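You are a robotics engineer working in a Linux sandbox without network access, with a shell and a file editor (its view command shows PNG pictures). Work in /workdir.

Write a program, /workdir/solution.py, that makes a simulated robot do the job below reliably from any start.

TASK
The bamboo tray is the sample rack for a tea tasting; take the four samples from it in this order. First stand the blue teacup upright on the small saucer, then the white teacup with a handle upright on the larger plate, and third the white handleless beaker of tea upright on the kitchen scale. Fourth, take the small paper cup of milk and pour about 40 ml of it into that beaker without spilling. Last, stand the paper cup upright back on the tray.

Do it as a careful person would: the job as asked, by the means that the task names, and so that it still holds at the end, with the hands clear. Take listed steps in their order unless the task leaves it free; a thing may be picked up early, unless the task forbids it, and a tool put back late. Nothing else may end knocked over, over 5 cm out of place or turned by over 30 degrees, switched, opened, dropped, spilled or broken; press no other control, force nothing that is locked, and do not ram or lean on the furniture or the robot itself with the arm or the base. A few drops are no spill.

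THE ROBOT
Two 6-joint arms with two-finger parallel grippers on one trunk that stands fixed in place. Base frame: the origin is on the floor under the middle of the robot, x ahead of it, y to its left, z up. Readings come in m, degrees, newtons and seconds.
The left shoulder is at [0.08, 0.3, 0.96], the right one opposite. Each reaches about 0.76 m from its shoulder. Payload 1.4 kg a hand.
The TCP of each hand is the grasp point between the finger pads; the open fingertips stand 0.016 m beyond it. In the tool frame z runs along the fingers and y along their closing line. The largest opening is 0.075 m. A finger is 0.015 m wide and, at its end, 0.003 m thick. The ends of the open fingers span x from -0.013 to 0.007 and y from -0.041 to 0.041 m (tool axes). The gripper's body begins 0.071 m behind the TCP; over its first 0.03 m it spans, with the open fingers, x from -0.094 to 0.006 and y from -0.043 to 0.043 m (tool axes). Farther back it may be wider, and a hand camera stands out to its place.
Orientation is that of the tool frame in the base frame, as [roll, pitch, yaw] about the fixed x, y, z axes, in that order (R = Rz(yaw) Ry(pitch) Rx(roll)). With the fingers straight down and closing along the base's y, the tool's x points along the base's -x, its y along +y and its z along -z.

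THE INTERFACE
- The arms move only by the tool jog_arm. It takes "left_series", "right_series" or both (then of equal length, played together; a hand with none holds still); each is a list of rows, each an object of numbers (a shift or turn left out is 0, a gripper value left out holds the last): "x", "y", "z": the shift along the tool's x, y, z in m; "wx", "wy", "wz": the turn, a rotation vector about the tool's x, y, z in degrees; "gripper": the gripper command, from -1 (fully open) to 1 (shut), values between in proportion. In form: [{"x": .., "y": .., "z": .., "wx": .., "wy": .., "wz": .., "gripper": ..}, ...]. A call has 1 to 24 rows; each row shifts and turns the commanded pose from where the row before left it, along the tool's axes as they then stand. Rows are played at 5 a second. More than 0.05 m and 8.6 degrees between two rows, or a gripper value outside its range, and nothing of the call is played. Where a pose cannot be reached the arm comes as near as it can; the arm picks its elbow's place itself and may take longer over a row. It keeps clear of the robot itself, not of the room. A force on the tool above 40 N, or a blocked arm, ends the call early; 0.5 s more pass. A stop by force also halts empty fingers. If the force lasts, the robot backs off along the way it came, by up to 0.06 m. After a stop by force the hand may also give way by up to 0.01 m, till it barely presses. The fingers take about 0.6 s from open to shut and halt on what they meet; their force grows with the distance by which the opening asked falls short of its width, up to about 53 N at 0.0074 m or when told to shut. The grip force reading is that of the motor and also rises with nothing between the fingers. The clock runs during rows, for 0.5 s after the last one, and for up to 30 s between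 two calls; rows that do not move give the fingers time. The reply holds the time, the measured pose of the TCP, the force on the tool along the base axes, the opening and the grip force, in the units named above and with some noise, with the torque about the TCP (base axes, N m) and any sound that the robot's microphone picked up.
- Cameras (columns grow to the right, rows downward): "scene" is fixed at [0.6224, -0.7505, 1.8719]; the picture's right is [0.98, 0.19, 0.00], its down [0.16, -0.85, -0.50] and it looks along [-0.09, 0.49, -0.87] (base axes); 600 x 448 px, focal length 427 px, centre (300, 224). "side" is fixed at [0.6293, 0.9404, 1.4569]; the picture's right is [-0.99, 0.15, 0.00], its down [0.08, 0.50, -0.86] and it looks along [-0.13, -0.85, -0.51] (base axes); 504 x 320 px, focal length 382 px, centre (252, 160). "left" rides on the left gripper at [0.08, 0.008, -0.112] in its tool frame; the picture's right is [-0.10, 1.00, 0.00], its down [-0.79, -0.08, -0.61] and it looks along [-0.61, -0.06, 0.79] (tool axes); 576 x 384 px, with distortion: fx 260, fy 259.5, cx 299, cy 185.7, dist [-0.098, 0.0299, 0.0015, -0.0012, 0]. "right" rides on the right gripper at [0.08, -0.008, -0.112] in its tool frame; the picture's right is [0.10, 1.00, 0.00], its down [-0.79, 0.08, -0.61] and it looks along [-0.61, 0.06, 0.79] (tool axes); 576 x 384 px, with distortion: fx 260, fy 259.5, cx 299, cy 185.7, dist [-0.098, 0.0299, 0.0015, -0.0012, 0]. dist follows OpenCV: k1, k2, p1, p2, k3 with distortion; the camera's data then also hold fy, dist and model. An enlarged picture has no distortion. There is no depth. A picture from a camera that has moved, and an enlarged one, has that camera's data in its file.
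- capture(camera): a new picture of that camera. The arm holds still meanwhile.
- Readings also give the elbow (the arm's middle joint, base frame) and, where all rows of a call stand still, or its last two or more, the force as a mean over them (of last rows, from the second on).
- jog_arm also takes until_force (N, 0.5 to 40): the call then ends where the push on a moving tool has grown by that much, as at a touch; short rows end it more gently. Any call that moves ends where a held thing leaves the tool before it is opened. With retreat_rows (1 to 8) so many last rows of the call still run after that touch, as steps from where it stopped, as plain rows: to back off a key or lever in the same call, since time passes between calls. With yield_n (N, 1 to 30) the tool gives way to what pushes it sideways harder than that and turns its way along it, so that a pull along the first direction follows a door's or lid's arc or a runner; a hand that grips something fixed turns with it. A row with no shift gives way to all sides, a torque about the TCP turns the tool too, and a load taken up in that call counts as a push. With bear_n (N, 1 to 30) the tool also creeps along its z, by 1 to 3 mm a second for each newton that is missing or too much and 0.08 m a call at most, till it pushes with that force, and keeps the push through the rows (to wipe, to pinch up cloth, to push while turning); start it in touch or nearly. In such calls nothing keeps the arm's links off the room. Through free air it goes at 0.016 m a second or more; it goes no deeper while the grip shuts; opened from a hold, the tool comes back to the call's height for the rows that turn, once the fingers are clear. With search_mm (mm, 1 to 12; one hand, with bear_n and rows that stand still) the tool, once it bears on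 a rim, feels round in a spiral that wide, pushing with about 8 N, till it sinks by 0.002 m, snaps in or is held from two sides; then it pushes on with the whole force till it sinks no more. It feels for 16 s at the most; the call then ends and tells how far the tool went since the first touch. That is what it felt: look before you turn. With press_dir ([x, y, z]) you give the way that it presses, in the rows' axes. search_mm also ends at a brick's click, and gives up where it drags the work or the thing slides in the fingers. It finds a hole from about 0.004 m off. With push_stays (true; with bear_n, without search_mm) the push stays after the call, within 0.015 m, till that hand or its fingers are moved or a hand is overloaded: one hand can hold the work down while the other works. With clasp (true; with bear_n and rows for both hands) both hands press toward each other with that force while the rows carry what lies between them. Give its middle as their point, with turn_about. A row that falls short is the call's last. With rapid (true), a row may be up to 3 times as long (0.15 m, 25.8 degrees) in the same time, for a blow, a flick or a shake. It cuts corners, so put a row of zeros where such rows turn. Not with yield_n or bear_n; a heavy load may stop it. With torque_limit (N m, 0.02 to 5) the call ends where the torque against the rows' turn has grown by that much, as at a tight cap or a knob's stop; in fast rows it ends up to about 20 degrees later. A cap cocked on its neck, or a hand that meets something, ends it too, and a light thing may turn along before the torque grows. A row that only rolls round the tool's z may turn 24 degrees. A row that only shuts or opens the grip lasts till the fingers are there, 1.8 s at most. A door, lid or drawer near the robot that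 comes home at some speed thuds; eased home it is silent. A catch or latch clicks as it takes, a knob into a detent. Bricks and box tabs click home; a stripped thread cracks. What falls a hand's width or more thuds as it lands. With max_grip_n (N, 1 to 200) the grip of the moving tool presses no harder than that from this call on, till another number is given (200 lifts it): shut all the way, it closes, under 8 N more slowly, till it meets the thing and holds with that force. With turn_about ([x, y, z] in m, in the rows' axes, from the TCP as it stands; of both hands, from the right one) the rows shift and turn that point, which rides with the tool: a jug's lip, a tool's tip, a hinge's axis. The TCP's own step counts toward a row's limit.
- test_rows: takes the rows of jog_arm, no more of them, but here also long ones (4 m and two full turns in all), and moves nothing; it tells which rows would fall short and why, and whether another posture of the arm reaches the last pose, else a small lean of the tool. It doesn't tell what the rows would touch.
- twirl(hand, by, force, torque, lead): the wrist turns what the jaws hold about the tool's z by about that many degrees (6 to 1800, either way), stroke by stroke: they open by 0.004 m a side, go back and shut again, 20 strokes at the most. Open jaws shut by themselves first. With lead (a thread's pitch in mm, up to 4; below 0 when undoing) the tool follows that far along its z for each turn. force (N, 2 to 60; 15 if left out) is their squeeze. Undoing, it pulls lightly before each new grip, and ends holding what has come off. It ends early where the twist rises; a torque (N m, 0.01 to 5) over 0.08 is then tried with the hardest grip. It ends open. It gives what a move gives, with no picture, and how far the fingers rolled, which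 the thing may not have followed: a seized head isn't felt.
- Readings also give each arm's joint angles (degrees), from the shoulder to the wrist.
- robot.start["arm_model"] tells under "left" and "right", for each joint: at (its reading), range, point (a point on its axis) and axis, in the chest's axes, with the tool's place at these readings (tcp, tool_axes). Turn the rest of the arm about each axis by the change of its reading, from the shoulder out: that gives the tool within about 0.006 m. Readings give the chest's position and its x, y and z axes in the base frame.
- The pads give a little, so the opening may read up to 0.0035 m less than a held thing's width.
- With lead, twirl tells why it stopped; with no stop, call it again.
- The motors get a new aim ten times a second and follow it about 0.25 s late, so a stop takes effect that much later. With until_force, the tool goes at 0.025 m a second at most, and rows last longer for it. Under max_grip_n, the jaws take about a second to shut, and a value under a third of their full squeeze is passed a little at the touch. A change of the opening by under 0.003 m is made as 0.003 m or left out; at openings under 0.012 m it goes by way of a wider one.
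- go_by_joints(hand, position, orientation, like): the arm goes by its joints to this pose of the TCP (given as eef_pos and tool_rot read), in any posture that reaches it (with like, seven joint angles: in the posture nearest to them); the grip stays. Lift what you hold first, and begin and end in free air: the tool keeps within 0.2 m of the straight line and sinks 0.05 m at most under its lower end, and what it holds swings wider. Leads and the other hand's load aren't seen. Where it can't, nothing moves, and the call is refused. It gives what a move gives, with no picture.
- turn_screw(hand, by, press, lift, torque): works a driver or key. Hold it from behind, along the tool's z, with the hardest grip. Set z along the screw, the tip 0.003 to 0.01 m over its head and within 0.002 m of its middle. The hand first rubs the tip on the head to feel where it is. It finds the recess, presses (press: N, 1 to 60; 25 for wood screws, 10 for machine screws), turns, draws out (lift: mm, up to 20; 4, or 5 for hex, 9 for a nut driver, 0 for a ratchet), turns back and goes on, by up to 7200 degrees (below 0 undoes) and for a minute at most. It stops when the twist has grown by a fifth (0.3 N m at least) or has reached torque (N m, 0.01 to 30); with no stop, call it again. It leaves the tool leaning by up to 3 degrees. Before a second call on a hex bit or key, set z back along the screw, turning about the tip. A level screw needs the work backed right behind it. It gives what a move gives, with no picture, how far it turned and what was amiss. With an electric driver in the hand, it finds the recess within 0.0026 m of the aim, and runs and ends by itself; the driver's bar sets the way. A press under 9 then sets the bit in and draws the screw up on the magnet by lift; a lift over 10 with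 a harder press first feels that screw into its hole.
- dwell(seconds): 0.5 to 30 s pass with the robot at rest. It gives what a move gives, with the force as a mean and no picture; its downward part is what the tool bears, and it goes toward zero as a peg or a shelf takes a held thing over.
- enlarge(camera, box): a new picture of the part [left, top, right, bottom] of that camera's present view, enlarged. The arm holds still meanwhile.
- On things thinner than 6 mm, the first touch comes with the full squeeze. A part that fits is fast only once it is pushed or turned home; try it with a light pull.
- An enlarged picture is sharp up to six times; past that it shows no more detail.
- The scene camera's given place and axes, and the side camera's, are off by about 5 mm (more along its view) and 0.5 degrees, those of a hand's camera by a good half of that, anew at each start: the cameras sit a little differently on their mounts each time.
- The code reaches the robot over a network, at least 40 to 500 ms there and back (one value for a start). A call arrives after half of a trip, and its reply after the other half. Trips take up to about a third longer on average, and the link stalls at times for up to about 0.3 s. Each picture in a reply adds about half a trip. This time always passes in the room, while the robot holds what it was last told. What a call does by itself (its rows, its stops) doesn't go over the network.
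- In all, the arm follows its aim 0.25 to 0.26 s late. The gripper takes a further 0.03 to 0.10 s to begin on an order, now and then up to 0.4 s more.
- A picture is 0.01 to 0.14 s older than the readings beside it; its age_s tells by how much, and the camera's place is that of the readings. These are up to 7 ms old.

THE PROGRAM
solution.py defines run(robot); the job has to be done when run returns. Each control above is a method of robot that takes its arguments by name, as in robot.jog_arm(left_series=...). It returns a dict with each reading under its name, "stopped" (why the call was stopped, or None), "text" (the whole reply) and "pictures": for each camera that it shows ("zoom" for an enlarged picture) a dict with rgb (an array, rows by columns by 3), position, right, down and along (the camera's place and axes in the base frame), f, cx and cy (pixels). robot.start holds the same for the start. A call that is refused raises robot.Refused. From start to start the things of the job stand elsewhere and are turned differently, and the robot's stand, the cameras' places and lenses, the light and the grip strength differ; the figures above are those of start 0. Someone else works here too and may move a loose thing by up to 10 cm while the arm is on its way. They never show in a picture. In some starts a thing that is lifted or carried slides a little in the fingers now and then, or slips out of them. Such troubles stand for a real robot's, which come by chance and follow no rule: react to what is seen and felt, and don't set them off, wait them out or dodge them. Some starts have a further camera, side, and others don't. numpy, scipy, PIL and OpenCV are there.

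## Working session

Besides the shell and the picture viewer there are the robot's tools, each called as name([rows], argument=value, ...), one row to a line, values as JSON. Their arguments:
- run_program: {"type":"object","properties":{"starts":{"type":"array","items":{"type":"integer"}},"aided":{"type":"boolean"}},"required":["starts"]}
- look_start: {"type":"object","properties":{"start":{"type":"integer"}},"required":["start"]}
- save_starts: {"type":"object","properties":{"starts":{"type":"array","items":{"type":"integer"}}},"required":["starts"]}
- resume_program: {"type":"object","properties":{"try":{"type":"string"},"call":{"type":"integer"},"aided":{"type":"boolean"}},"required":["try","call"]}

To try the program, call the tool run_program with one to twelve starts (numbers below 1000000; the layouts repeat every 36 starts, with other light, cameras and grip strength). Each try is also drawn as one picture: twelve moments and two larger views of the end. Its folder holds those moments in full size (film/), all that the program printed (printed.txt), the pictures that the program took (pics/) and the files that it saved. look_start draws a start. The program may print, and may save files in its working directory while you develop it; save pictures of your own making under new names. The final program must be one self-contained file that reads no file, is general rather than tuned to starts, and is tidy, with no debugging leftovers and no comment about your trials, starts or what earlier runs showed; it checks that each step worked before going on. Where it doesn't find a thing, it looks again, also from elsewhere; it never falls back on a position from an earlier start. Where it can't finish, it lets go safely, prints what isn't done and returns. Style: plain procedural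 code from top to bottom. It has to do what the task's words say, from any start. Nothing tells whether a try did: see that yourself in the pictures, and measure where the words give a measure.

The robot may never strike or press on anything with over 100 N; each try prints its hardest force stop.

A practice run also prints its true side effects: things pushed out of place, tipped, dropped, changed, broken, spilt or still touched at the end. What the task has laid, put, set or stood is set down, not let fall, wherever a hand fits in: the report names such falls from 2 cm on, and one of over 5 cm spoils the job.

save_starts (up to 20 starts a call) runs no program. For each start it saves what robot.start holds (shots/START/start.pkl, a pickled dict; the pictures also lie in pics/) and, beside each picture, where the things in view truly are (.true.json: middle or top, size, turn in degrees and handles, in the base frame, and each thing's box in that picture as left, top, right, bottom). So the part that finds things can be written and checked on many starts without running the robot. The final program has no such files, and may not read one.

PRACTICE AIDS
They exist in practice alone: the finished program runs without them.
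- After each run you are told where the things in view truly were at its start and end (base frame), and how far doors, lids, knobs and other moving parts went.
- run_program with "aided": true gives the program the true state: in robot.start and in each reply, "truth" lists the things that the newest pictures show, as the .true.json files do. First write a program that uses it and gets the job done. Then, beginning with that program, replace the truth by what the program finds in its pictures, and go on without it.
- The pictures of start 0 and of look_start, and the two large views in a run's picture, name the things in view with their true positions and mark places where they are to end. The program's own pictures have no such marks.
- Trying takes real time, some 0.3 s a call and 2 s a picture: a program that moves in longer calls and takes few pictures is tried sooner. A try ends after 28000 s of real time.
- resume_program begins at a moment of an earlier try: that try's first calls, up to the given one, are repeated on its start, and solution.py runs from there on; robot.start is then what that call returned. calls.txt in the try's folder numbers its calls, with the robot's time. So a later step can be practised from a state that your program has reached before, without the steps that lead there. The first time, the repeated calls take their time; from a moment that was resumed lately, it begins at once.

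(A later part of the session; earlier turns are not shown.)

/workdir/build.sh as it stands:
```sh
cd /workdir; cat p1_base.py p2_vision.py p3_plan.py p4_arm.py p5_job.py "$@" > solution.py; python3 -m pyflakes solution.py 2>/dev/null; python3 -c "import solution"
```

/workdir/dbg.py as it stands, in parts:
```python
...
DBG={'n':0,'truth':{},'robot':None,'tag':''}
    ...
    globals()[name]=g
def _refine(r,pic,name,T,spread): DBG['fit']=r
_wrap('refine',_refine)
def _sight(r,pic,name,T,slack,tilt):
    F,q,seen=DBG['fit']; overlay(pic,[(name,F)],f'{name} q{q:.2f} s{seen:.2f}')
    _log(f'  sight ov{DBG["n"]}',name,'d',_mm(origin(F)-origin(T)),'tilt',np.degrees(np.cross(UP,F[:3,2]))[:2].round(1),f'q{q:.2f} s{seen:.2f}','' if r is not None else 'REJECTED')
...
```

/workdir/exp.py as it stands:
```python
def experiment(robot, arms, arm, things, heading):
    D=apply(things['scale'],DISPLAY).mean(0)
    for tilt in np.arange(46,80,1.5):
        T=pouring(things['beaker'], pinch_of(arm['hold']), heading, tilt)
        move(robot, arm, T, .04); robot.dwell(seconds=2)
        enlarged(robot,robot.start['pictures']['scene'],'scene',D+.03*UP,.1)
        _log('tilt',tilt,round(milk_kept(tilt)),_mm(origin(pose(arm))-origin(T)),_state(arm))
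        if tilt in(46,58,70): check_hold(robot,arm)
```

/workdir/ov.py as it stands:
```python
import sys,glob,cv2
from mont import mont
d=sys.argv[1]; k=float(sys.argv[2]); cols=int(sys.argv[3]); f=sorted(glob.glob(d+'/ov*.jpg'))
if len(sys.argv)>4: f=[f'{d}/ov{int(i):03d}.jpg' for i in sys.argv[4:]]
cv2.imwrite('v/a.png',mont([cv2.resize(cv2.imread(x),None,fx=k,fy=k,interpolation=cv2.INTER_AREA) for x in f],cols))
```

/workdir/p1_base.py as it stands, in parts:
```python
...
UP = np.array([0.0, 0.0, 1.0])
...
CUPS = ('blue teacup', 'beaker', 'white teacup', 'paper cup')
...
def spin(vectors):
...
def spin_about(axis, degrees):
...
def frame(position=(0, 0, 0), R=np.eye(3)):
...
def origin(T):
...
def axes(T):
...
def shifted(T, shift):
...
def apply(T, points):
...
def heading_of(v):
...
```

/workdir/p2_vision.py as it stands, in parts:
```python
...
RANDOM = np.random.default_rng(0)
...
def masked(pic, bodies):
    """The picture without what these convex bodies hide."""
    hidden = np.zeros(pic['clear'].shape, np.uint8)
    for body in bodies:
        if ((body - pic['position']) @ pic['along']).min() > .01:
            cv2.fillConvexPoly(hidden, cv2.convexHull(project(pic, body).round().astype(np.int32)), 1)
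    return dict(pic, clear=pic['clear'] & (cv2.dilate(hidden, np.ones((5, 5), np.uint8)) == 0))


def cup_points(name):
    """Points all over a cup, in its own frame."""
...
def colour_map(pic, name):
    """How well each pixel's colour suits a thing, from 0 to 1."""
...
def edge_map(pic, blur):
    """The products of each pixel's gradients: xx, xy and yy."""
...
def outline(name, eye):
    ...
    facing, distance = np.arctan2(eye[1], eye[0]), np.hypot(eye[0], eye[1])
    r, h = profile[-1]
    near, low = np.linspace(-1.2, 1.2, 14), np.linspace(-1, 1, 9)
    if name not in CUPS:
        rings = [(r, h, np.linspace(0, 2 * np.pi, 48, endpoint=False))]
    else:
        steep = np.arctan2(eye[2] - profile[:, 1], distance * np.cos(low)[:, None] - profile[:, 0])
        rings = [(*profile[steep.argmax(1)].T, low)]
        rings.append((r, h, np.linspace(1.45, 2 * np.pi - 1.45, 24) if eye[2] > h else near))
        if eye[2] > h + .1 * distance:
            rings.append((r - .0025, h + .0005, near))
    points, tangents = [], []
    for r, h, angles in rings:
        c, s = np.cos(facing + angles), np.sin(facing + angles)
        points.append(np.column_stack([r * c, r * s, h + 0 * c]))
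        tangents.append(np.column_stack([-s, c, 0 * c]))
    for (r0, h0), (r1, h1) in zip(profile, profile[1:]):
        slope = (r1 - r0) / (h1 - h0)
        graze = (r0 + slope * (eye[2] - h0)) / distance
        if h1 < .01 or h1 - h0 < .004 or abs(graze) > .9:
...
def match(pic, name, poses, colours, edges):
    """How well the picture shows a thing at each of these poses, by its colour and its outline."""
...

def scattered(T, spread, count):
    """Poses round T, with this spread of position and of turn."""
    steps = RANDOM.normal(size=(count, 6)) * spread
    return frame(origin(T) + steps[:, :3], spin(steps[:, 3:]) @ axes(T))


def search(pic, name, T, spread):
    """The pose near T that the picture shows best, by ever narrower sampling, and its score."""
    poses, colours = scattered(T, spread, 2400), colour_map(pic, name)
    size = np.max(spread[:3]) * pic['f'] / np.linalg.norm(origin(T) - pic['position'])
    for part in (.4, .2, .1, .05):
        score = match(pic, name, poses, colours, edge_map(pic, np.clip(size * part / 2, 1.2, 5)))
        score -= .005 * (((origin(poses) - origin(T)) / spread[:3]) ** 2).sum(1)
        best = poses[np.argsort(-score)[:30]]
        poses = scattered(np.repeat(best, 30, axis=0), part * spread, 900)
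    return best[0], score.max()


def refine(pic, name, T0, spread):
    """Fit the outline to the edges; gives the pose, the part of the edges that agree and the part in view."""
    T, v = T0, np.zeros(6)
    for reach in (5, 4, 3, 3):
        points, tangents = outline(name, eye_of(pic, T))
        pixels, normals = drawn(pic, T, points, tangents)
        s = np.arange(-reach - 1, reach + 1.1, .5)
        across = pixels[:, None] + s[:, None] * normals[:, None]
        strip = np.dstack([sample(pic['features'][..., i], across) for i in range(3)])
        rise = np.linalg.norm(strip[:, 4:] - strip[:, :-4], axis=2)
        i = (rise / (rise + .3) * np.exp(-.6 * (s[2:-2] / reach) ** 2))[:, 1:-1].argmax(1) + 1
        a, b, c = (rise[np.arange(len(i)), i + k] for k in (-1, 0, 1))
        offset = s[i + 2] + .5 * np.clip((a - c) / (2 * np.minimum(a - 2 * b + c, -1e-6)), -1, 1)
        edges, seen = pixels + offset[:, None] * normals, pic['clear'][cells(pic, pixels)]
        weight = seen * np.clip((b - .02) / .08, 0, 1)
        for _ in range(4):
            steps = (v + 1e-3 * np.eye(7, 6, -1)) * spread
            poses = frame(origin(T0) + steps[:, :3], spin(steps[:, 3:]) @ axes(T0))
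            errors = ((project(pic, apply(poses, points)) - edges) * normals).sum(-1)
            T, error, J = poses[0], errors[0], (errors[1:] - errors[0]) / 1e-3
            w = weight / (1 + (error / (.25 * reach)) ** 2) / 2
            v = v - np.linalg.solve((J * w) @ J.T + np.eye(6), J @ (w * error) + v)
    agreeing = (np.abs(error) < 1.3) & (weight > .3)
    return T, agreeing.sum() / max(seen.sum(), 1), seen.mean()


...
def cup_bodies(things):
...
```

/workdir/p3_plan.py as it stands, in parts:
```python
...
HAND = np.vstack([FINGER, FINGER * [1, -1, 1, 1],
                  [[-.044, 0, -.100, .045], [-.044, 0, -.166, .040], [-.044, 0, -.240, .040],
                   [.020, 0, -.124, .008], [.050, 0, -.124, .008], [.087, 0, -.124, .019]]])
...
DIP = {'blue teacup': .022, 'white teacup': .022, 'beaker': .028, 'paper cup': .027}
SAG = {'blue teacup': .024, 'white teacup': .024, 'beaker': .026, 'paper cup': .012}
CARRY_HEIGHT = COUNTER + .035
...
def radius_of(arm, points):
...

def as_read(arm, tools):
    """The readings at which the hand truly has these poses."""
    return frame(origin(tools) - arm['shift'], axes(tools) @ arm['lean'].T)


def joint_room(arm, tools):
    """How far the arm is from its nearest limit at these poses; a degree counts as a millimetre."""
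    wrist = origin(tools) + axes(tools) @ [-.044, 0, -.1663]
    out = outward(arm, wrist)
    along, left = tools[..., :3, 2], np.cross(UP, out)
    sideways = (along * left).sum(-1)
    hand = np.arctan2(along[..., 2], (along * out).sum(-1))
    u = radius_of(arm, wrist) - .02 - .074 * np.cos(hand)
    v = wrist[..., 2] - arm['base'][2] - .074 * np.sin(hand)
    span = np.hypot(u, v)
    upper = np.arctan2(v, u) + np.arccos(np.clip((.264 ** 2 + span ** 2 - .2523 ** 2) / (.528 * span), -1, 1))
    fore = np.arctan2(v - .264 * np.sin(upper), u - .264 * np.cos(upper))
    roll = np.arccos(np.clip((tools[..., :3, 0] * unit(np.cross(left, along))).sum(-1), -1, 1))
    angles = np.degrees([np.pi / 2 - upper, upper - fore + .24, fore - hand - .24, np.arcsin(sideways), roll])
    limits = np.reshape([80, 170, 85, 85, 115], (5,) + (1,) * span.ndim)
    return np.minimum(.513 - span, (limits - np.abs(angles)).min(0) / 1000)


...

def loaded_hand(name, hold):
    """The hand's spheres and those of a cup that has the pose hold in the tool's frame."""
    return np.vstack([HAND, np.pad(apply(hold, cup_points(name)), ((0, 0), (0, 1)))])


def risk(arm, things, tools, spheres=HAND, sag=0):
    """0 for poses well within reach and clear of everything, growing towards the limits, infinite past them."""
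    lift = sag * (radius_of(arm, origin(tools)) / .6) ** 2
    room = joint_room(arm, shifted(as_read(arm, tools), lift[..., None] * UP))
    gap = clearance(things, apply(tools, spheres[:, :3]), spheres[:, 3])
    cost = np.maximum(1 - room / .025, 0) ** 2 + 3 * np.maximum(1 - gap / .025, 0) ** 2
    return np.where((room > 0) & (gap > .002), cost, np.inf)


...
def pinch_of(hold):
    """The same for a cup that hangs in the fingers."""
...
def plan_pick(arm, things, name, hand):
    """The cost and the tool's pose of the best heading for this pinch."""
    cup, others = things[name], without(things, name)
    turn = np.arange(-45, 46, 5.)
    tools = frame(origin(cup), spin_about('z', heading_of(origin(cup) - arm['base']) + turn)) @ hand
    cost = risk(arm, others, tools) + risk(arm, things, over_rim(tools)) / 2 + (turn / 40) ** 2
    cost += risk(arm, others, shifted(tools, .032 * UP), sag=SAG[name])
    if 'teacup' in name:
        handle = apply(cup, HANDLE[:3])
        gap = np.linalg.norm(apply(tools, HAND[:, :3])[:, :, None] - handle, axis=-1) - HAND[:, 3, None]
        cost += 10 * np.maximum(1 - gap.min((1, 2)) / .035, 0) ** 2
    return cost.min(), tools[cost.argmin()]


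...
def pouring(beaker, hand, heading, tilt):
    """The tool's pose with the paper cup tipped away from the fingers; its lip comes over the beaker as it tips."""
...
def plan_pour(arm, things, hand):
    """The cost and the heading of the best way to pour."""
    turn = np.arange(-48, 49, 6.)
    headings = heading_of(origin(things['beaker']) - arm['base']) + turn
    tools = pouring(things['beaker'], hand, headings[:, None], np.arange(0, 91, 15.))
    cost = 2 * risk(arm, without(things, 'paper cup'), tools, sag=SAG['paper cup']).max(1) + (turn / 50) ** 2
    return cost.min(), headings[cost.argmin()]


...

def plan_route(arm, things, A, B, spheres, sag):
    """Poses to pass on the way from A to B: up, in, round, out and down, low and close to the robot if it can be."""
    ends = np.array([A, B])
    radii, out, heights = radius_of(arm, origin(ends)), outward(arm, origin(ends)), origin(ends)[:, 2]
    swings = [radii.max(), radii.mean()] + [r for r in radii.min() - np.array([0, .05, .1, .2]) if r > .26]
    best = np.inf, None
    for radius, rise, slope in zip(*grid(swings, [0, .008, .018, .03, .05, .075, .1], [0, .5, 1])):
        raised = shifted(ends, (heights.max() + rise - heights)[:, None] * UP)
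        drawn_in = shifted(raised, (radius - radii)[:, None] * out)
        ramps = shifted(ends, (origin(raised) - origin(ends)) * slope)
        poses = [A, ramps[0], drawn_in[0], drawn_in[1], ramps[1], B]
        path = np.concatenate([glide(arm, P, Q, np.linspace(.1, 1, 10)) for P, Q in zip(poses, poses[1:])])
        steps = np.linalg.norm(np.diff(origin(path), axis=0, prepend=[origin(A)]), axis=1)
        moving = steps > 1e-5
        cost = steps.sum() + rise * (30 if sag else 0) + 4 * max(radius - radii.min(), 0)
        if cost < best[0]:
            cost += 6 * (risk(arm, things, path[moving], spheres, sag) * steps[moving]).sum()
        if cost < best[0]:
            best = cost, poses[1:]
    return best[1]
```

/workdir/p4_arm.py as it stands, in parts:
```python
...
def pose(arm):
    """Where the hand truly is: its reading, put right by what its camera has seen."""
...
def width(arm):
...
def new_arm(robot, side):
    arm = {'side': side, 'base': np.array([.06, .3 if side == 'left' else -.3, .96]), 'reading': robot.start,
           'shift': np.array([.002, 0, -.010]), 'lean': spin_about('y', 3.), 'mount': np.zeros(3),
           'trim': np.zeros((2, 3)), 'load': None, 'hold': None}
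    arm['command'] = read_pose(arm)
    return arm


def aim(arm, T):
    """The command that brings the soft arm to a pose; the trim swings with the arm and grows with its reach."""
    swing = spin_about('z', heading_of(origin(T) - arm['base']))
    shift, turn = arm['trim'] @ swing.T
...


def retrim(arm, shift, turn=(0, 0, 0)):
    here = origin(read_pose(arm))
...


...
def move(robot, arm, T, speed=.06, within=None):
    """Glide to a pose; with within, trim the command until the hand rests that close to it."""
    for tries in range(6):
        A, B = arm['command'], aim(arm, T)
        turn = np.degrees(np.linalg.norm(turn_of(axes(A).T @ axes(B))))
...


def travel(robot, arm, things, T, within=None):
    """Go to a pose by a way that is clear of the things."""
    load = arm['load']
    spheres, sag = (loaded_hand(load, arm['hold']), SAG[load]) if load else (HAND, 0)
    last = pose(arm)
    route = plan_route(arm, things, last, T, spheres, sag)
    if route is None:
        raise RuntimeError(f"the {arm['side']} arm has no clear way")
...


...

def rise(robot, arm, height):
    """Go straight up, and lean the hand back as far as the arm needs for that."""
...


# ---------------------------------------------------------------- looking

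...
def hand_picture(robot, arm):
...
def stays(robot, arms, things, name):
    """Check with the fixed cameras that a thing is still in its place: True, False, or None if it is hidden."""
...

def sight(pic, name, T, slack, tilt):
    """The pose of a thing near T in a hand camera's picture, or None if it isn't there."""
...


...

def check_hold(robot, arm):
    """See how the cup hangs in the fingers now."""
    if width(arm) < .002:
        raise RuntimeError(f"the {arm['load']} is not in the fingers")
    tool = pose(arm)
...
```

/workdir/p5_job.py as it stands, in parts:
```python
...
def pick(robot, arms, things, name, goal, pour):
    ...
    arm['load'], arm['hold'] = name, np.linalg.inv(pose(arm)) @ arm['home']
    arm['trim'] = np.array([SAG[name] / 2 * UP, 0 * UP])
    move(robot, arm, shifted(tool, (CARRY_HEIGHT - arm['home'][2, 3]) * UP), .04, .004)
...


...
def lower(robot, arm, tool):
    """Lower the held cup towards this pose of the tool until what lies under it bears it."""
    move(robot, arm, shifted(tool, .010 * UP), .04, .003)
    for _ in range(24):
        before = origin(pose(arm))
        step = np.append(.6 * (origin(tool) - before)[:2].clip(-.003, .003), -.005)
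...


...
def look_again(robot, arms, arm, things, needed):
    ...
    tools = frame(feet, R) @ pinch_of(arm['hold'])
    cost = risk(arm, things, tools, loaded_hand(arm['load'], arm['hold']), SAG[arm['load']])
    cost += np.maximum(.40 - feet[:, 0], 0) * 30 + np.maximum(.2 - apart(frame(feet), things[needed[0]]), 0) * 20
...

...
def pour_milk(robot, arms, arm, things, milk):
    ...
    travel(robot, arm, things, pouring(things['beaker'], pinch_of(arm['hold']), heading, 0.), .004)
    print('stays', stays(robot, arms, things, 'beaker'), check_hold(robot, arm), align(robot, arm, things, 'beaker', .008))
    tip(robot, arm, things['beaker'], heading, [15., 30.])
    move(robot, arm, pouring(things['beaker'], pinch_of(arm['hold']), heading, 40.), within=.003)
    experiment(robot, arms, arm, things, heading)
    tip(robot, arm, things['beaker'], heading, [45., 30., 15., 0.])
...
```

```bash
cd /workdir && cut -c1-190 runs/009_start0/printed.txt | head -62; python3 ov.py runs/009_start0 .55 4 1 2 3 4 5 6 7 9 10 11 12 13 15 16 17 18 20 22 23 24
```

```text
[4 7s] mount [-1  2  4]
[11 20s] mount [-2 -1  1]
[15 25s] survey ov1 lost [] blue [-5 14] beake[-3 17] white[-4 13] paper[-4 17] plate[-4  9] sauce[-5  8] tray[-4 12] scale[-2 16]
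[15 25s] PICK blue teacup
[16 25s] handle ov2 -90 -90.0
[20 38s]   stays blue teacup True q0.96 s0.90
[21 38s]   sight ov3 blue teacup d [ 8 -7  2] tilt [ 1.9 -1.2] q0.75 s0.98 
[21 38s]   shift [ -4  10 -12] lean [ 0.9  4.9 -0.9]
[24 41s]   sight ov4 blue teacup d [ 1 -1  2] tilt [-0.5 -0.2] q0.71 s0.97 
[24 41s]   shift [ -4  10 -14] lean [ 0.5  4.9 -0.5]
[26 44s]  shut p[479 -59 973] pitch 45 lag[2 0 7] r[ 0.2 -0.9 -0.6] w5.4
[29 47s]   sight ov5 blue teacup d [-3  3 -1] tilt [ 0.  15.2] q0.87 s0.77 
[29 47s]  hold p[ 476  -59 1000] pitch 48 lag[ -7  -5 -14] r[-1.2  2.9  0.1] w5.2 cup[487 -92 942] tilt 15.4 true[ 498 -107  935] 5
[29 47s] PUT saucer
[36 57s]   stays saucer True q0.94 s0.69
[37 57s]   sight ov6 blue teacup d [ 6 -2 -1] tilt [-1.5 -4.3] q0.65 s0.79 
[37 57s]  hold p[ 434 -367  995] pitch 35 lag[ -9   3 -24] r[1.6 4.4 0.3] w5.2 cup[ 439 -410  940] tilt 4.6 true[ 438 -412  929] 11
[38 57s]   sight ov7 saucer d [-4 -2  1] tilt [-0.4  0.5] q1.00 s0.46 
[38 57s]   shift [ -1  11 -14] lean [ 0.3  4.5 -0. ]
[47 67s]  lowered miss [ 6 -2  4] p[ 435 -366  973] pitch 28 lag[ 5 -2  3] r[ 0.1 -1.6 -0.4] w5.2 cup[ 446 -411  920] tilt 10.8 true[ 441 -416  904] 17
[52 74s] survey ov8 lost [] beake[-3 17] white[-3 13] paper[-4 17] plate[-4  9] sauce[-4  6] tray[-4 12] scale[-2 17] blue [-7 12]
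[52 74s] PICK white teacup
[53 74s] handle ov9 -90 -90.0
[57 84s]   stays white teacup True q0.90 s0.88
[58 84s]   sight ov10 white teacup d [-1  2  3] tilt [ 0.1 -0.4] q0.89 s0.87 
[58 84s]   shift [  0   9 -17] lean [0.2 4.9 0. ]
[61 87s]   sight ov11 white teacup d [0 0 1] tilt [0.1 0.2] q0.89 s0.89 
[61 87s]   shift [  0   9 -17] lean [ 0.3  4.7 -0.1]
[64 91s]  shut p[633 -59 973] pitch 37 lag[ 2 -2  8] r[ 0.1 -1.1 -0.3] w5.8
[67 94s]   sight ov12 white teacup d [ 2  6 -2] tilt [3.2 4.4] q0.83 s0.77 
[67 94s]  hold p[628 -60 997] pitch 40 lag[ -8  -4 -17] r[-1.   3.2 -0.3] w5.5 cup[641 -92 938] tilt 5.5 true[ 645 -106  931] 5
[67 94s] PUT plate
[76 107s]   stays plate True q1.00 s0.81
[77 107s]   sight ov13 white teacup d [ 1 -1  0] tilt [ 0.  -0.4] q0.92 s0.78 
[77 107s]  hold p[ 666 -404 1003] pitch 38 lag[ -4   5 -32] r[1.4 4.1 0.5] w5.5 cup[ 656 -442  947] tilt 0.4 true[ 658 -447  946] 1
[90 119s]  lowered miss [0 0 2] p[ 663 -404  974] pitch 32 lag[ 3 -1  3] r[-0.  -1.4 -0.2] w5.4 cup[ 658 -443  918] tilt 6.1 true[ 658 -448  911] 7
[95 127s] survey ov14 lost [] beake[-3 17] paper[-4 17] plate[-4  9] sauce[-4  6] tray[-4 12] scale[-2 17] blue [-6 12] white[-3  8]
[95 127s] PICK beaker
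[100 137s]   stays beaker True q0.97 s0.90
[101 137s]   sight ov15 beaker d [  5 -19   0] tilt [-0.2 -0.6] q0.78 s0.92 
[101 137s]   shift [ -2  19 -10] lean [-0.   3.6  0.1]
[104 140s]   sight ov16 beaker d [-2 -2 -1] tilt [1.2 1. ] q0.88 s0.83 
[104 140s]   shift [-2 23 -9] lean [ 0.4  2.4 -0.7]
[108 145s]  shut p[660 117 981] pitch 34 lag[1 0 9] r[-0.7 -0.7 -0.3] w9.0
[115 152s]   sight ov17 beaker d [ 1  3 -1] tilt [ 2.8 -0.9] q0.79 s0.80 
[115 152s]  hold p[ 659  119 1008] pitch 35 lag[ -7   4 -43] r[ 2.8  6.2 -0.2] w8.2 cup[646  83 942] tilt 3.0 true[648  64 936] 3
[115 152s] PUT scale
[118 159s]   stays scale True q1.00 s0.83
[119 159s]   sight ov18 beaker d [ 0  0 -1] tilt [1.1 0.7] q0.79 s0.80 
[119 159s]  hold p[ 648  452 1015] pitch 35 lag[ -7  -1 -36] r[-0.3  5.7 -0.1] w8.2 cup[654 412 950] tilt 1.3 true[656 387 949] 1
[132 172s]  lowered miss [4 1 3] p[652 454 996] pitch 28 lag[3 0 3] r[ 0.4 -0.9 -0.4] w8.2 cup[665 415 932] tilt 6.2 true[663 388 925] 8
[138 182s] survey ov19 lost [] paper[-4 17] plate[-4  9] sauce[-4  6] tray[-4 13] scale[-2 16] blue [-6 12] white[-3  8] beake[-2 22]
[138 182s] PICK paper cup
[142 191s]   stays paper cup True q0.85 s0.86
[143 191s]   sight ov20 paper cup d [-4  2  4] tilt [-0.8  0. ] q0.85 s0.73 
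[143 191s]   shift [  1  19 -13] lean [ 0.1  2.7 -0.1]
[146 194s]   sight ov21 paper cup d [0 1 0] tilt [0.6 0.9] q0.92 s0.70 
[146 194s]   shift [  0  19 -13] lean [ 0.1  1.6 -0.2]
[149 200s]  shut p[ 482   47 1005] pitch 31 lag[1 4 7] r[ 0.2 -0.9  0.6] w6.7
[152 202s]   sight ov22 paper cup d [-3 -9 -3] tilt [-6.8  1.5] q0.97 s0.63 
[152 202s]  hold p[ 478   45 1032] pitch 33 lag[ -3   3 -10] r[1.3 1.8 0.2] w5.9 cup[487  66 940] tilt 7.0 true[493  58 934] 6
[160 213s]   stays beaker True q0.94 s0.85
```

View /workdir/v/a.png

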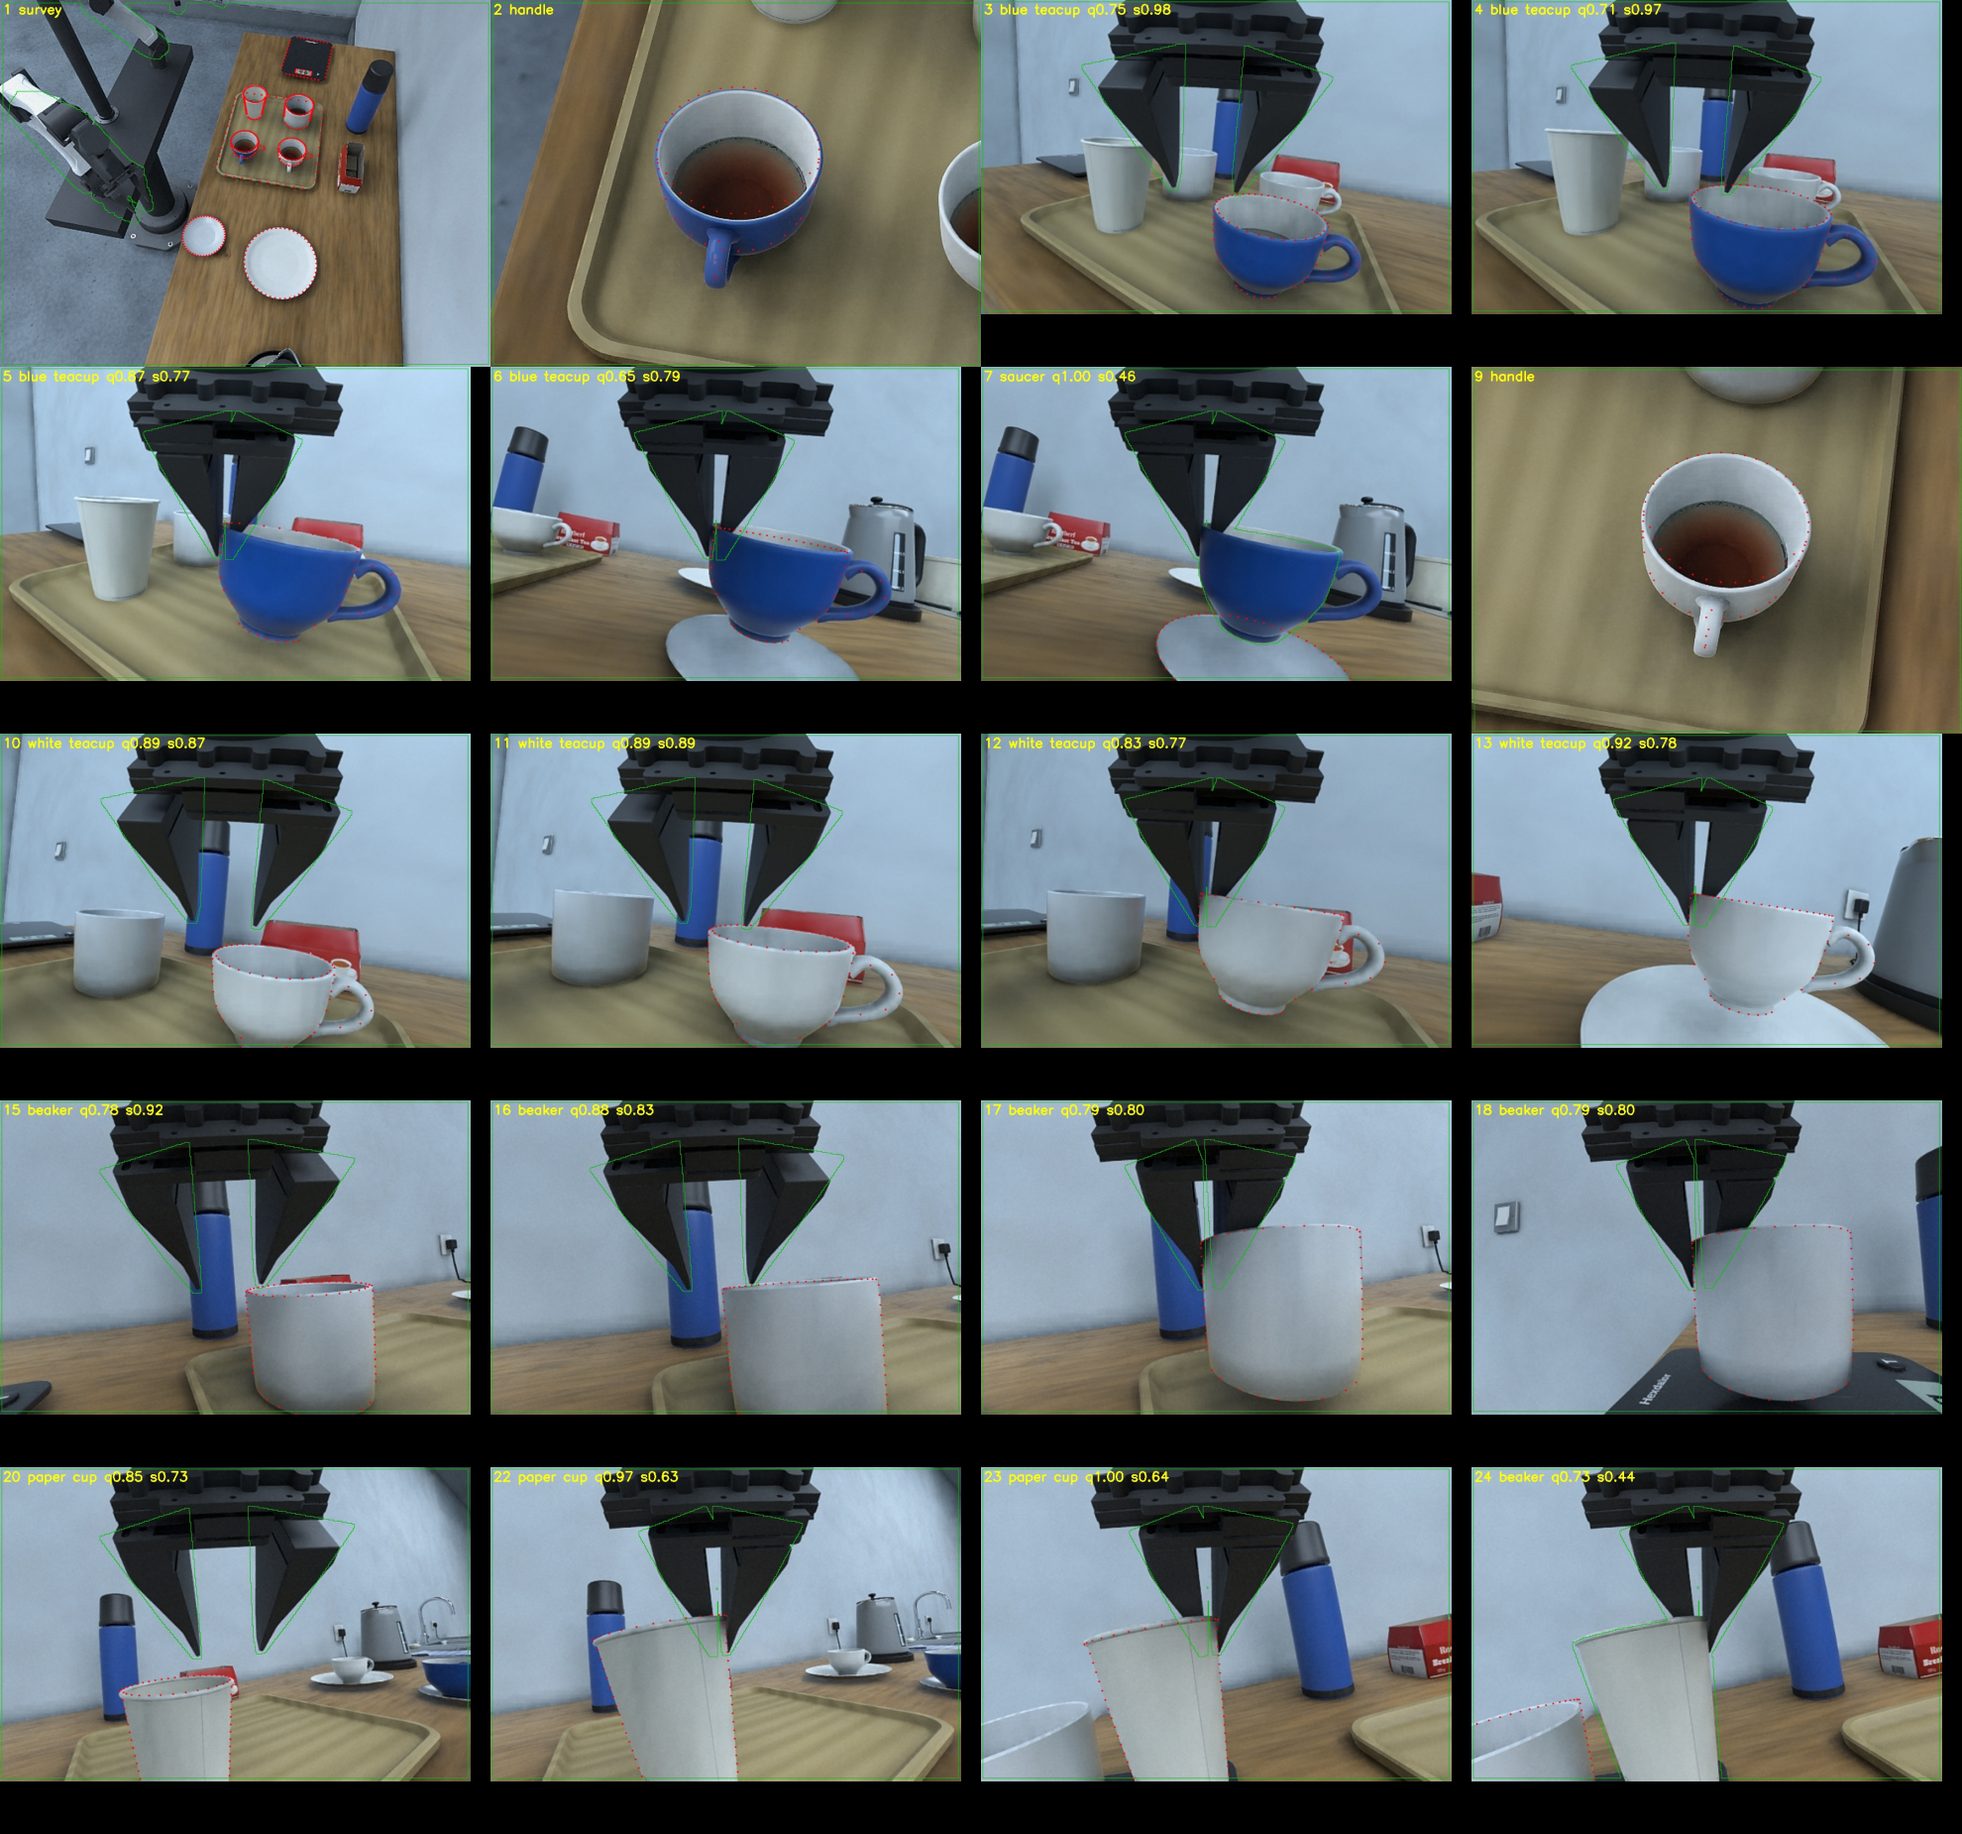

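```bash
cd /workdir && cat > ed.py <<'E'
class F:
    def __init__(s,f): s.f='/workdir/'+f; s.s=open(s.f).read()
    def r(s,a,b,n=1):
        assert s.s.count(a)>=1,('missing',a); assert n!=1 or s.s.count(a)==1,('many',a); s.s=s.s.replace(a,b); return s
    def cut(s,a,b,new):
        i=s.s.index(a); j=s.s.index(b,i) if b else len(s.s); s.s=s.s[:i]+new+s.s[j:]; return s
    def w(s): open(s.f,'w').write(s.s)
E
python3 - <<'E'
from ed import F
v=F('p2_vision.py')
v.r('''        rings.append((r, h, np.linspace(1.45, 2 * np.pi - 1.45, 24) if eye[2] > h else near))
        if eye[2] > h + .1 * distance:
            rings.append((r - .0025, h + .0005, near))
''','''        rings.append((r - .0025 * np.clip(5 * (eye[2] - h) / distance, 0, 1), h, near))
        if eye[2] > h:
            rings.append((r, h, np.linspace(1.45, 2 * np.pi - 1.45, 24)))
''')
v.cut('def scattered(','def refine(','''def nudged(T, pivot, steps):
    """Poses that differ from T by these shifts and turns, which are given in the frame pivot."""
    return pivot @ frame(steps[:, :3], spin(steps[:, 3:])) @ np.linalg.inv(pivot) @ T


def search(pic, name, T, pivot, spread):
    """The pose near T that the picture shows best, by ever narrower sampling, and its score."""
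    colours, tries = colour_map(pic, name), RANDOM.normal(size=(2400, 6))
    size = np.max(spread[:3]) * pic['f'] / np.linalg.norm(origin(T) - pic['position'])
    for part in (.4, .2, .1, .05):
        poses = nudged(T, pivot, tries * spread)
        score = match(pic, name, poses, colours, edge_map(pic, np.clip(size * part / 2, 1.2, 5)))
        score -= .005 * (tries ** 2 * (spread > 0)).sum(1)
        tries = np.repeat(tries[np.argsort(-score)[:30]], 30, axis=0) + part * RANDOM.normal(size=(900, 6))
    return poses[score.argmax()], score.max()


''')
v.r('def refine(pic, name, T0, spread):','def refine(pic, name, T0, pivot, spread):')
v.r('''            steps = (v + 1e-3 * np.eye(7, 6, -1)) * spread
            poses = frame(origin(T0) + steps[:, :3], spin(steps[:, 3:]) @ axes(T0))
''','''            poses = nudged(T0, pivot, (v + 1e-3 * np.eye(7, 6, -1)) * spread)
''')
v.r('search(pic, name, T, spread)\n    T, agreement, seen = refine(pic, name, T, spread +','search(pic, name, T, T, spread)\n    T, agreement, seen = refine(pic, name, T, T, spread +')
v.r('np.ones((5, 5), np.uint8)) == 0','np.ones((7, 7), np.uint8)) == 0')
v.w()
p=F('p3_plan.py')
p.r("SAG = {'blue teacup': .024, 'white teacup': .024, 'beaker': .026, 'paper cup': .012}","SAG = {'blue teacup': .030, 'white teacup': .030, 'beaker': .036, 'paper cup': .014}")
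p.cut('def as_read(','def joint_room(','''def nominal_trim(name):
    """What has to be added to a command to bear a cup: a shift and a turn, along the arm, to its left and up."""
    return SAG.get(name, 0) * np.array([[.15, 0, 1], [0, -2.6, 0]])


def aim(arm, tools, trim):
    """The commands that bring the soft arm to these poses; the trim swings with the arm and grows with its reach."""
    swing = spin_about('z', heading_of(origin(tools) - arm['base']))
    shift = swing @ trim[0] * (radius_of(arm, origin(tools))[..., None] / .6) ** 2
    return frame(origin(tools) - arm['shift'] + shift, spin(swing @ trim[1]) @ axes(tools) @ arm['lean'].T)


''')
p.r('def risk(arm, things, tools, spheres=HAND, sag=0):','def risk(arm, things, tools, load=None, spheres=HAND):')
p.r('''    lift = sag * (radius_of(arm, origin(tools)) / .6) ** 2
    room = joint_room(arm, shifted(as_read(arm, tools), lift[..., None] * UP))
''','''    room = joint_room(arm, aim(arm, tools, arm['trim'] if load == arm['load'] else nominal_trim(load)))
''')
p.r('sag=SAG[name])','name)',0).r("sag=SAG['paper cup'])","'paper cup')")
p.r('def plan_route(arm, things, A, B, spheres, sag):','def plan_route(arm, things, A, B):')
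p.r("    best = np.inf, None\n","    best, spheres = (np.inf, None), loaded_hand(arm)\n").r("(30 if sag else 0)","(30 if arm['load'] else 0)").r("path[moving], spheres, sag)","path[moving], arm['load'], spheres)")
p.cut('def loaded_hand(','def risk(','''def loaded_hand(arm):
    """The spheres of the hand and of the cup that it holds."""
    if not arm['load']:
        return HAND
    return np.vstack([HAND, np.pad(apply(arm['hold'], cup_points(arm['load'])), ((0, 0), (0, 1)))])


''')
p.w()
a=F('p4_arm.py')
a.cut('def aim(','def retrim(','')
a.r("arm['command'], aim(arm, T)","arm['command'], aim(arm, T, arm['trim'])")
a.cut("    load = arm['load']\n","    if route is None","    load, last = arm['load'], pose(arm)\n    route = plan_route(arm, things, last, T)\n")
a.cut('def rise(','# ---------------------------------------------------------------- looking','')
a.r("np.zeros((2, 3))","nominal_trim(None)",0)
a.cut('def sight(',None,'''def sight(pic, name, T, pivot, slack, tilts):
    """The pose of a thing near T in a hand camera's picture, or None if it isn't there."""
    turns = np.radians([*tilts, 0])
    T = search(pic, name, T, pivot, np.array([slack, slack, slack, *turns]))[0]
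    T, agreement, seen = refine(pic, name, T, pivot, np.array([.005, .005, .005, *turns / 2]))
    return T if agreement > .55 and seen > (.55 if name in CUPS else .3) else None


def align(robot, arm, things, name, slack):
    """Put the arm's idea of its own pose right by how its camera sees a standing thing."""
    pic, tool = hand_picture(robot, arm), pose(arm)
    if arm['load']:
        pic = masked(pic, cup_bodies({arm['load']: tool @ arm['hold']}))
    T = sight(pic, name, things[name], shifted(things[name], .03 * UP), slack, (.5, .5) if arm['load'] else (2, 2))
    if T is None:
        return False
    level = spin(np.cross(T[:3, 2], UP))
    arm['lean'] = arm['lean'] @ axes(tool).T @ level @ axes(tool)
    arm['shift'] = arm['shift'] + origin(things[name]) - origin(tool) - level @ (origin(T) - origin(tool))
    return True


def check_hold(robot, arm):
    """See how the cup hangs in the fingers now; it swings aside more readily than fore and aft."""
    if width(arm) < .002:
        raise RuntimeError(f"the {arm['load']} is not in the fingers")
    tool = pose(arm)
    pivot = tool @ frame(R=axes(pinch_of(arm['hold'])).T)
    T = sight(hand_picture(robot, arm), arm['load'], tool @ arm['hold'], pivot, .003, (4, 1.5))
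    if T is not None:
        arm['hold'] = np.linalg.inv(tool) @ T
    return T is not None

''')
a.w()
j=F('p5_job.py')
j.r("np.array([SAG[name] / 2 * UP, 0 * UP])",".8 * nominal_trim(name)").r("np.zeros((2, 3))","nominal_trim(None)")
j.r("loaded_hand(arm['load'], arm['hold']), SAG[arm['load']])","arm['load'], loaded_hand(arm))")
j.r('''    move(robot, arm, shifted(tool, .010 * UP), .04, .003)
    for _ in range(24):
''','''    move(robot, arm, shifted(tool, .008 * UP), .04, .003)
    arm['trim'] = nominal_trim(None)
    move(robot, arm, tool, .025)
    for _ in range(12):
''')
j.r("    print('stays', stays(robot, arms, things, 'beaker'), check_hold(robot, arm), align(robot, arm, things, 'beaker', .008))\n","    stays(robot, arms, things, 'beaker')\n")
j.r("    experiment(robot","    check_hold(robot, arm)\n    align(robot, arm, things, 'beaker', .006)\n    move(robot, arm, pouring(things['beaker'], pinch_of(arm['hold']), heading, 42.), within=.003)\n    experiment(robot")
j.w()
d=F('dbg.py'); d.r("name,T,spread): DBG","name,*a): DBG").r("name,T,slack,tilt):","name,T,*a):").w()
E
echo "JOB=JOB[2:]" >> exp.py; sh build.sh dbg.py exp.py
```

```text
(no output)
```

run_program(starts=[0,3], aided=true)

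```text
start 0: the program crashed; ended at 110 s after 70 calls; force stops 0; side effects: small cup is still touched; picture: runs/010_start0/film.png
truly, at the start (base frame, m): teacup middle [0.5, -0.122, 0.947], turned -90.0 degrees; saucer middle [0.44, -0.416, 0.918], turned -84.0 degrees; teacup middle [0.65, -0.122, 0.947], turned -90.0 degrees; side plate middle [0.666, -0.452, 0.92], turned 138.0 degrees; china beaker middle [0.65, 0.06, 0.955], turned 90.0 degrees; kitchen scale middle [0.654, 0.374, 0.919], turned -4.0 degrees; small paper cup middle [0.5, 0.06, 0.965], turned 90.0 degrees; bamboo tray middle [0.58, -0.03, 0.918], turned 90.0 degrees; left crockery cupboard door middle [0.427, 0.254, 0.51], turned to 0.0 degrees (shut 0.0, open 108.0); kitchen scale tare button middle [0.703, 0.284, 0.929], slid to -0.0 (shut 0.0, open 0.002); right crockery cupboard door middle [0.427, -0.194, 0.51], turned to 0.0 degrees (shut 0.0, open 108.0)
truly, at the end (base frame, m): teacup middle [0.5, -0.122, 0.947], turned -90.0 degrees; saucer middle [0.44, -0.416, 0.918], turned -84.0 degrees; teacup middle [0.65, -0.122, 0.947], turned -90.0 degrees; side plate middle [0.666, -0.452, 0.92], turned 138.0 degrees; china beaker middle [0.658, 0.387, 0.967], turned 117.0 degrees; kitchen scale middle [0.654, 0.374, 0.919], turned -4.0 degrees; small paper cup middle [0.592, 0.305, 1.006], turned 75.0 degrees; bamboo tray middle [0.58, -0.03, 0.918], turned 90.0 degrees; kitchen scale tare button middle [0.703, 0.284, 0.929], slid to -0.0 (shut 0.0, open 0.002); vacuum flask middle [0.858, 0.08, 1.036], turned -90.0 degrees; flask cup middle [0.858, 0.08, 1.142], turned -90.0 degrees
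truly, parts that move: left crockery cupboard door turns from 0 (shut) to 108 (open) degrees: 0 at the start, 0 to 0 on the way, 0 at the end; kitchen scale tare button slides from 0 (shut) to 2 (open) mm: -0 at the start, -0 to -0 on the way, -0 at the end; right crockery cupboard door turns from 0 (shut) to 108 (open) degrees: 0 at the start, 0 to 0 on the way, 0 at the end
T scale
[37 62s]   stays scale True q1.00 s0.83
[38 62s]   sight ov5 beaker d [ 0  0 -1] tilt [-0.2  0.1] q0.74 s0.80 
[38 62s]  hold p[ 647  453 1019] pitch 38 lag[ -6  -1 -32] r[-0.3  5.1 -0.1] w7.4 cup[655 412 952] tilt 0.3 true[658 387 953] 1
[44 70s]  lowered miss [ 0  0 -3] p[646 453 992] pitch 38 lag[-1 -1  3] r[ 0.1 -0.2 -0.2] w7.3 cup[654 412 925] tilt 0.2 true[657 387 927] 2
[49 79s] survey ov6 lost [] blue [-5 14] white[-4 13] paper[-4 17] plate[-4  9] sauce[-5  8] tray[-4 13] scale[-2 15] beake[-2 22]
[49 79s] PICK paper cup
[53 88s]   stays paper cup True q0.85 s0.82
[54 88s]   sight ov7 paper cup d [-4  2  3] tilt [-0.6  0.1] q0.90 s0.76 
[54 88s]   shift [  1  19 -14] lean [0.  2.3 0. ]
[56 90s]   sight ov8 paper cup d [-4  0  1] tilt [0.6 3.4] q0.75 s0.76 
[56 90s]   shift [ -2  20 -15] lean [-0.5 -1.   0.8]
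[59 95s]  shut p[ 481   45 1006] pitch 34 lag[0 0 4] r[-0.1 -0.3  0.1] w5.8
[62 98s]   sight ov9 paper cup d [  0 -14  -5] tilt [-7.9  0.5] q0.85 s0.66 
[62 98s]  hold p[ 480   44 1032] pitch 34 lag[ -2   1 -16] r[1.3 1.9 0.1] w4.9 cup[495  63 936] tilt 7.9 true[499  53 931] 8
[68 106s]   stays beaker True q0.91 s0.62
[70 110s] END real 216 beake[ 4 13 18] t0 paper[ 12 335  31] t22
Traceback (most recent call last):
  File "solution.py", line 1067, in run
    try: _run(DBG['robot'])
         ~~~~^^^^^^^^^^^^^^
  File "solution.py", line 983, in run
    pour_milk(robot, arms, arm, things, milk)
    ~~~~~~~~~^^^^^^^^^^^^^^^^^^^^^^^^^^^^^^^^
  File "solution.py", line 960, in pour_milk
    tip(robot, arm, things['beaker'], heading, [15., 30.])
    ~~~^^^^^^^^^^^^^^^^^^^^^^^^^^^^^^^^^^^^^^^^^^^^^^^^^^^
  File "solution.py", line 953, in tip
    move(robot, arm, pouring(beaker, pinch_of(arm['hold']), heading, tilt), speed)
    ~~~~^^^^^^^^^^^^^^^^^^^^^^^^^^^^^^^^^^^^^^^^^^^^^^^^^^^^^^^^^^^^^^^^^^^^^^^^^^
  File "solution.py", line 670, in move
    play(robot, arm, glide(arm, A, B, (1 - np.cos(np.pi * np.arange(1, count + 1) / count)) / 2))
    ~~~~^^^^^^^^^^^^^^^^^^^^^^^^^^^^^^^^^^^^^^^^^^^^^^^^^^^^^^^^^^^^^^^^^^^^^^^^^^^^^^^^^^^^^^^^^
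  File "solution.py", line 661, in play
    raise RuntimeError(f"the {arm['side']} arm stopped short: {reply['stopped'] or 'out of reach'}")
RuntimeError: the left arm stopped short: out of reach

start 3: the program ran to its end; ended at 223 s after 173 calls; force stops 0; side effects: none; picture: runs/010_start3/film.png
truly, at the start (base frame, m): teacup middle [0.5, -0.022, 0.947], turned -90.0 degrees; saucer middle [0.442, -0.306, 0.918], turned 143.0 degrees; teacup middle [0.65, -0.022, 0.947], turned -90.0 degrees; side plate middle [0.727, -0.315, 0.92], turned -52.0 degrees; china beaker middle [0.65, 0.16, 0.955], turned 90.0 degrees; kitchen scale middle [0.523, 0.442, 0.919], turned -109.0 degrees; small paper cup middle [0.5, 0.16, 0.965], turned 90.0 degrees; bamboo tray middle [0.58, 0.07, 0.918], turned 90.0 degrees; kitchen scale tare button middle [0.424, 0.417, 0.929], slid to -0.0 (shut 0.0, open 0.002); left crockery cupboard door middle [0.427, 0.354, 0.51], turned to 0.0 degrees (shut 0.0, open 108.0); right crockery cupboard door middle [0.427, -0.094, 0.51], turned to 0.0 degrees (shut 0.0, open 108.0)
truly, at the end (base frame, m): teacup middle [0.5, -0.022, 0.947], turned -90.0 degrees; saucer middle [0.442, -0.306, 0.918], turned 143.0 degrees; teacup middle [0.65, -0.022, 0.947], turned -90.0 degrees; side plate middle [0.727, -0.315, 0.92], turned -52.0 degrees; china beaker middle [0.544, 0.433, 0.967], turned 123.0 degrees; kitchen scale middle [0.523, 0.442, 0.919], turned -109.0 degrees; small paper cup middle [0.589, 0.077, 0.965], turned 90.0 degrees; bamboo tray middle [0.58, 0.07, 0.918], turned 90.0 degrees; kitchen scale tare button middle [0.424, 0.417, 0.929], slid to -0.0 (shut 0.0, open 0.002)
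truly, parts that move: kitchen scale tare button slides from 0 (shut) to 2 (open) mm: -0 at the start, -0 to -0 on the way, -0 at the end; left crockery cupboard door turns from 0 (shut) to 108 (open) degrees: 0 at the start, 0 to 0 on the way, 0 at the end; right crockery cupboard door turns from 0 (shut) to 108 (open) degrees: 0 at the start, 0 to 0 on the way, 0 at the end
1  1 -2] r[-0.8  0.2 -0.3] w5.3 cup[ 513  554 1032] tilt 62.4 true[530 509 980] 61
[121 152s] tilt 64.0 66 [ 2  1 -1] p[ 528  495 1101] pitch 18 lag[-1  1 -2] r[-0.9  0.3 -0.3] w5.3 cup[ 513  554 1033] tilt 63.8 true[530 509 981] 62
[124 155s] tilt 65.5 58 [3 0 0] p[ 529  492 1103] pitch 17 lag[ 0  0 -1] r[-1.  -0.1 -0.3] w5.1 cup[ 514  553 1036] tilt 65.2 true[531 507 983] 64
[127 159s] tilt 67.0 51 [2 1 1] p[ 529  491 1103] pitch 16 lag[-1  1  0] r[-0.8  0.2 -0.3] w5.1 cup[ 513  554 1038] tilt 67.0 true[530 508 985] 66
[130 162s] tilt 68.5 44 [2 1 3] p[ 529  490 1105] pitch 14 lag[-1  1  2] r[-0.5  0.  -0.2] w5.1 cup[ 513  555 1042] tilt 68.7 true[530 507 988] 67
[133 166s] tilt 70.0 38 [3 1 2] p[ 530  489 1104] pitch 13 lag[-1  1  1] r[-0.4  0.  -0.1] w5.1 cup[ 513  554 1043] tilt 70.2 true[530 507 988] 69
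[134 166s]   sight ov14 paper cup d [2 0 0] tilt [52.  14.4] q0.95 s0.66 
[134 166s]  hold p[ 530  489 1104] pitch 13 lag[-1  1  1] r[-0.4  0.  -0.1] w5.1 cup[ 515  555 1043] tilt 70.2 true[530 507 988] 69
[137 170s] tilt 71.5 32 [3 1 2] p[ 530  486 1104] pitch 12 lag[0 1 1] r[-0.7 -0.2 -0.3] w4.9 cup[ 514  554 1045] tilt 71.5 true[529 506 990] 70
[140 173s] tilt 73.0 26 [3 1 4] p[ 530  485 1106] pitch 11 lag[-1  1  3] r[-0.5 -0.5 -0.2] w4.9 cup[ 514  554 1048] tilt 73.0 true[529 506 993] 71
[143 176s] tilt 74.5 21 [4 2 4] p[ 531  484 1105] pitch 10 lag[0 2 3] r[-0.5 -0.2 -0. ] w4.9 cup[ 514  554 1050] tilt 74.6 true[529 505 994] 73
[146 180s] tilt 76.0 16 [2 2 3] p[ 530  482 1105] pitch 9 lag[-1  2  2] r[-0.6 -0.3 -0.1] w4.9 cup[ 513  554 1051] tilt 76.0 true[528 505 995] 74
[149 183s] tilt 77.5 11 [2 2 3] p[ 531  480 1106] pitch 8 lag[-1  2  2] r[-0.3 -0.5 -0.2] w4.9 cup[ 513  554 1054] tilt 77.7 true[528 504 997] 76
[152 187s] tilt 79.0 7 [3 2 4] p[ 532  479 1107] pitch 7 lag[-1  2  3] r[-0.7 -0.5 -0.1] w4.9 cup[ 514  553 1057] tilt 78.8 true[ 529  503 1000] 77
[156 196s] PUT tray
[161 209s]   stays tray True q1.00 s0.70
[162 209s]   sight ov15 paper cup d [ 0  1 -2] tilt [-0.3 -1.4] q0.86 s0.67 
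[162 209s]  hold p[ 592  116 1033] pitch 44 lag[-1  2  7] r[-0.1 -0.7 -0. ] w4.9 cup[583  84 946] tilt 1.4 true[589  77 939] 2
[168 215s]  lowered miss [0 0 6] p[ 591  115 1009] pitch 44 lag[1 2 3] r[-0.1 -0.9  0.1] w4.9 cup[581  83 922] tilt 1.3 true[588  76 915] 2
[173 223s] survey ov16 lost [] blue [ 1 11] white[ 0 13] plate[-1 24] sauce[ 4 26] tray[ 0 13] scale[-1  8] beake[-2  7] paper[ 0 11]
[173 223s] END real 606 beake[21 -9 18] t0 paper[9 7 6] t0
```

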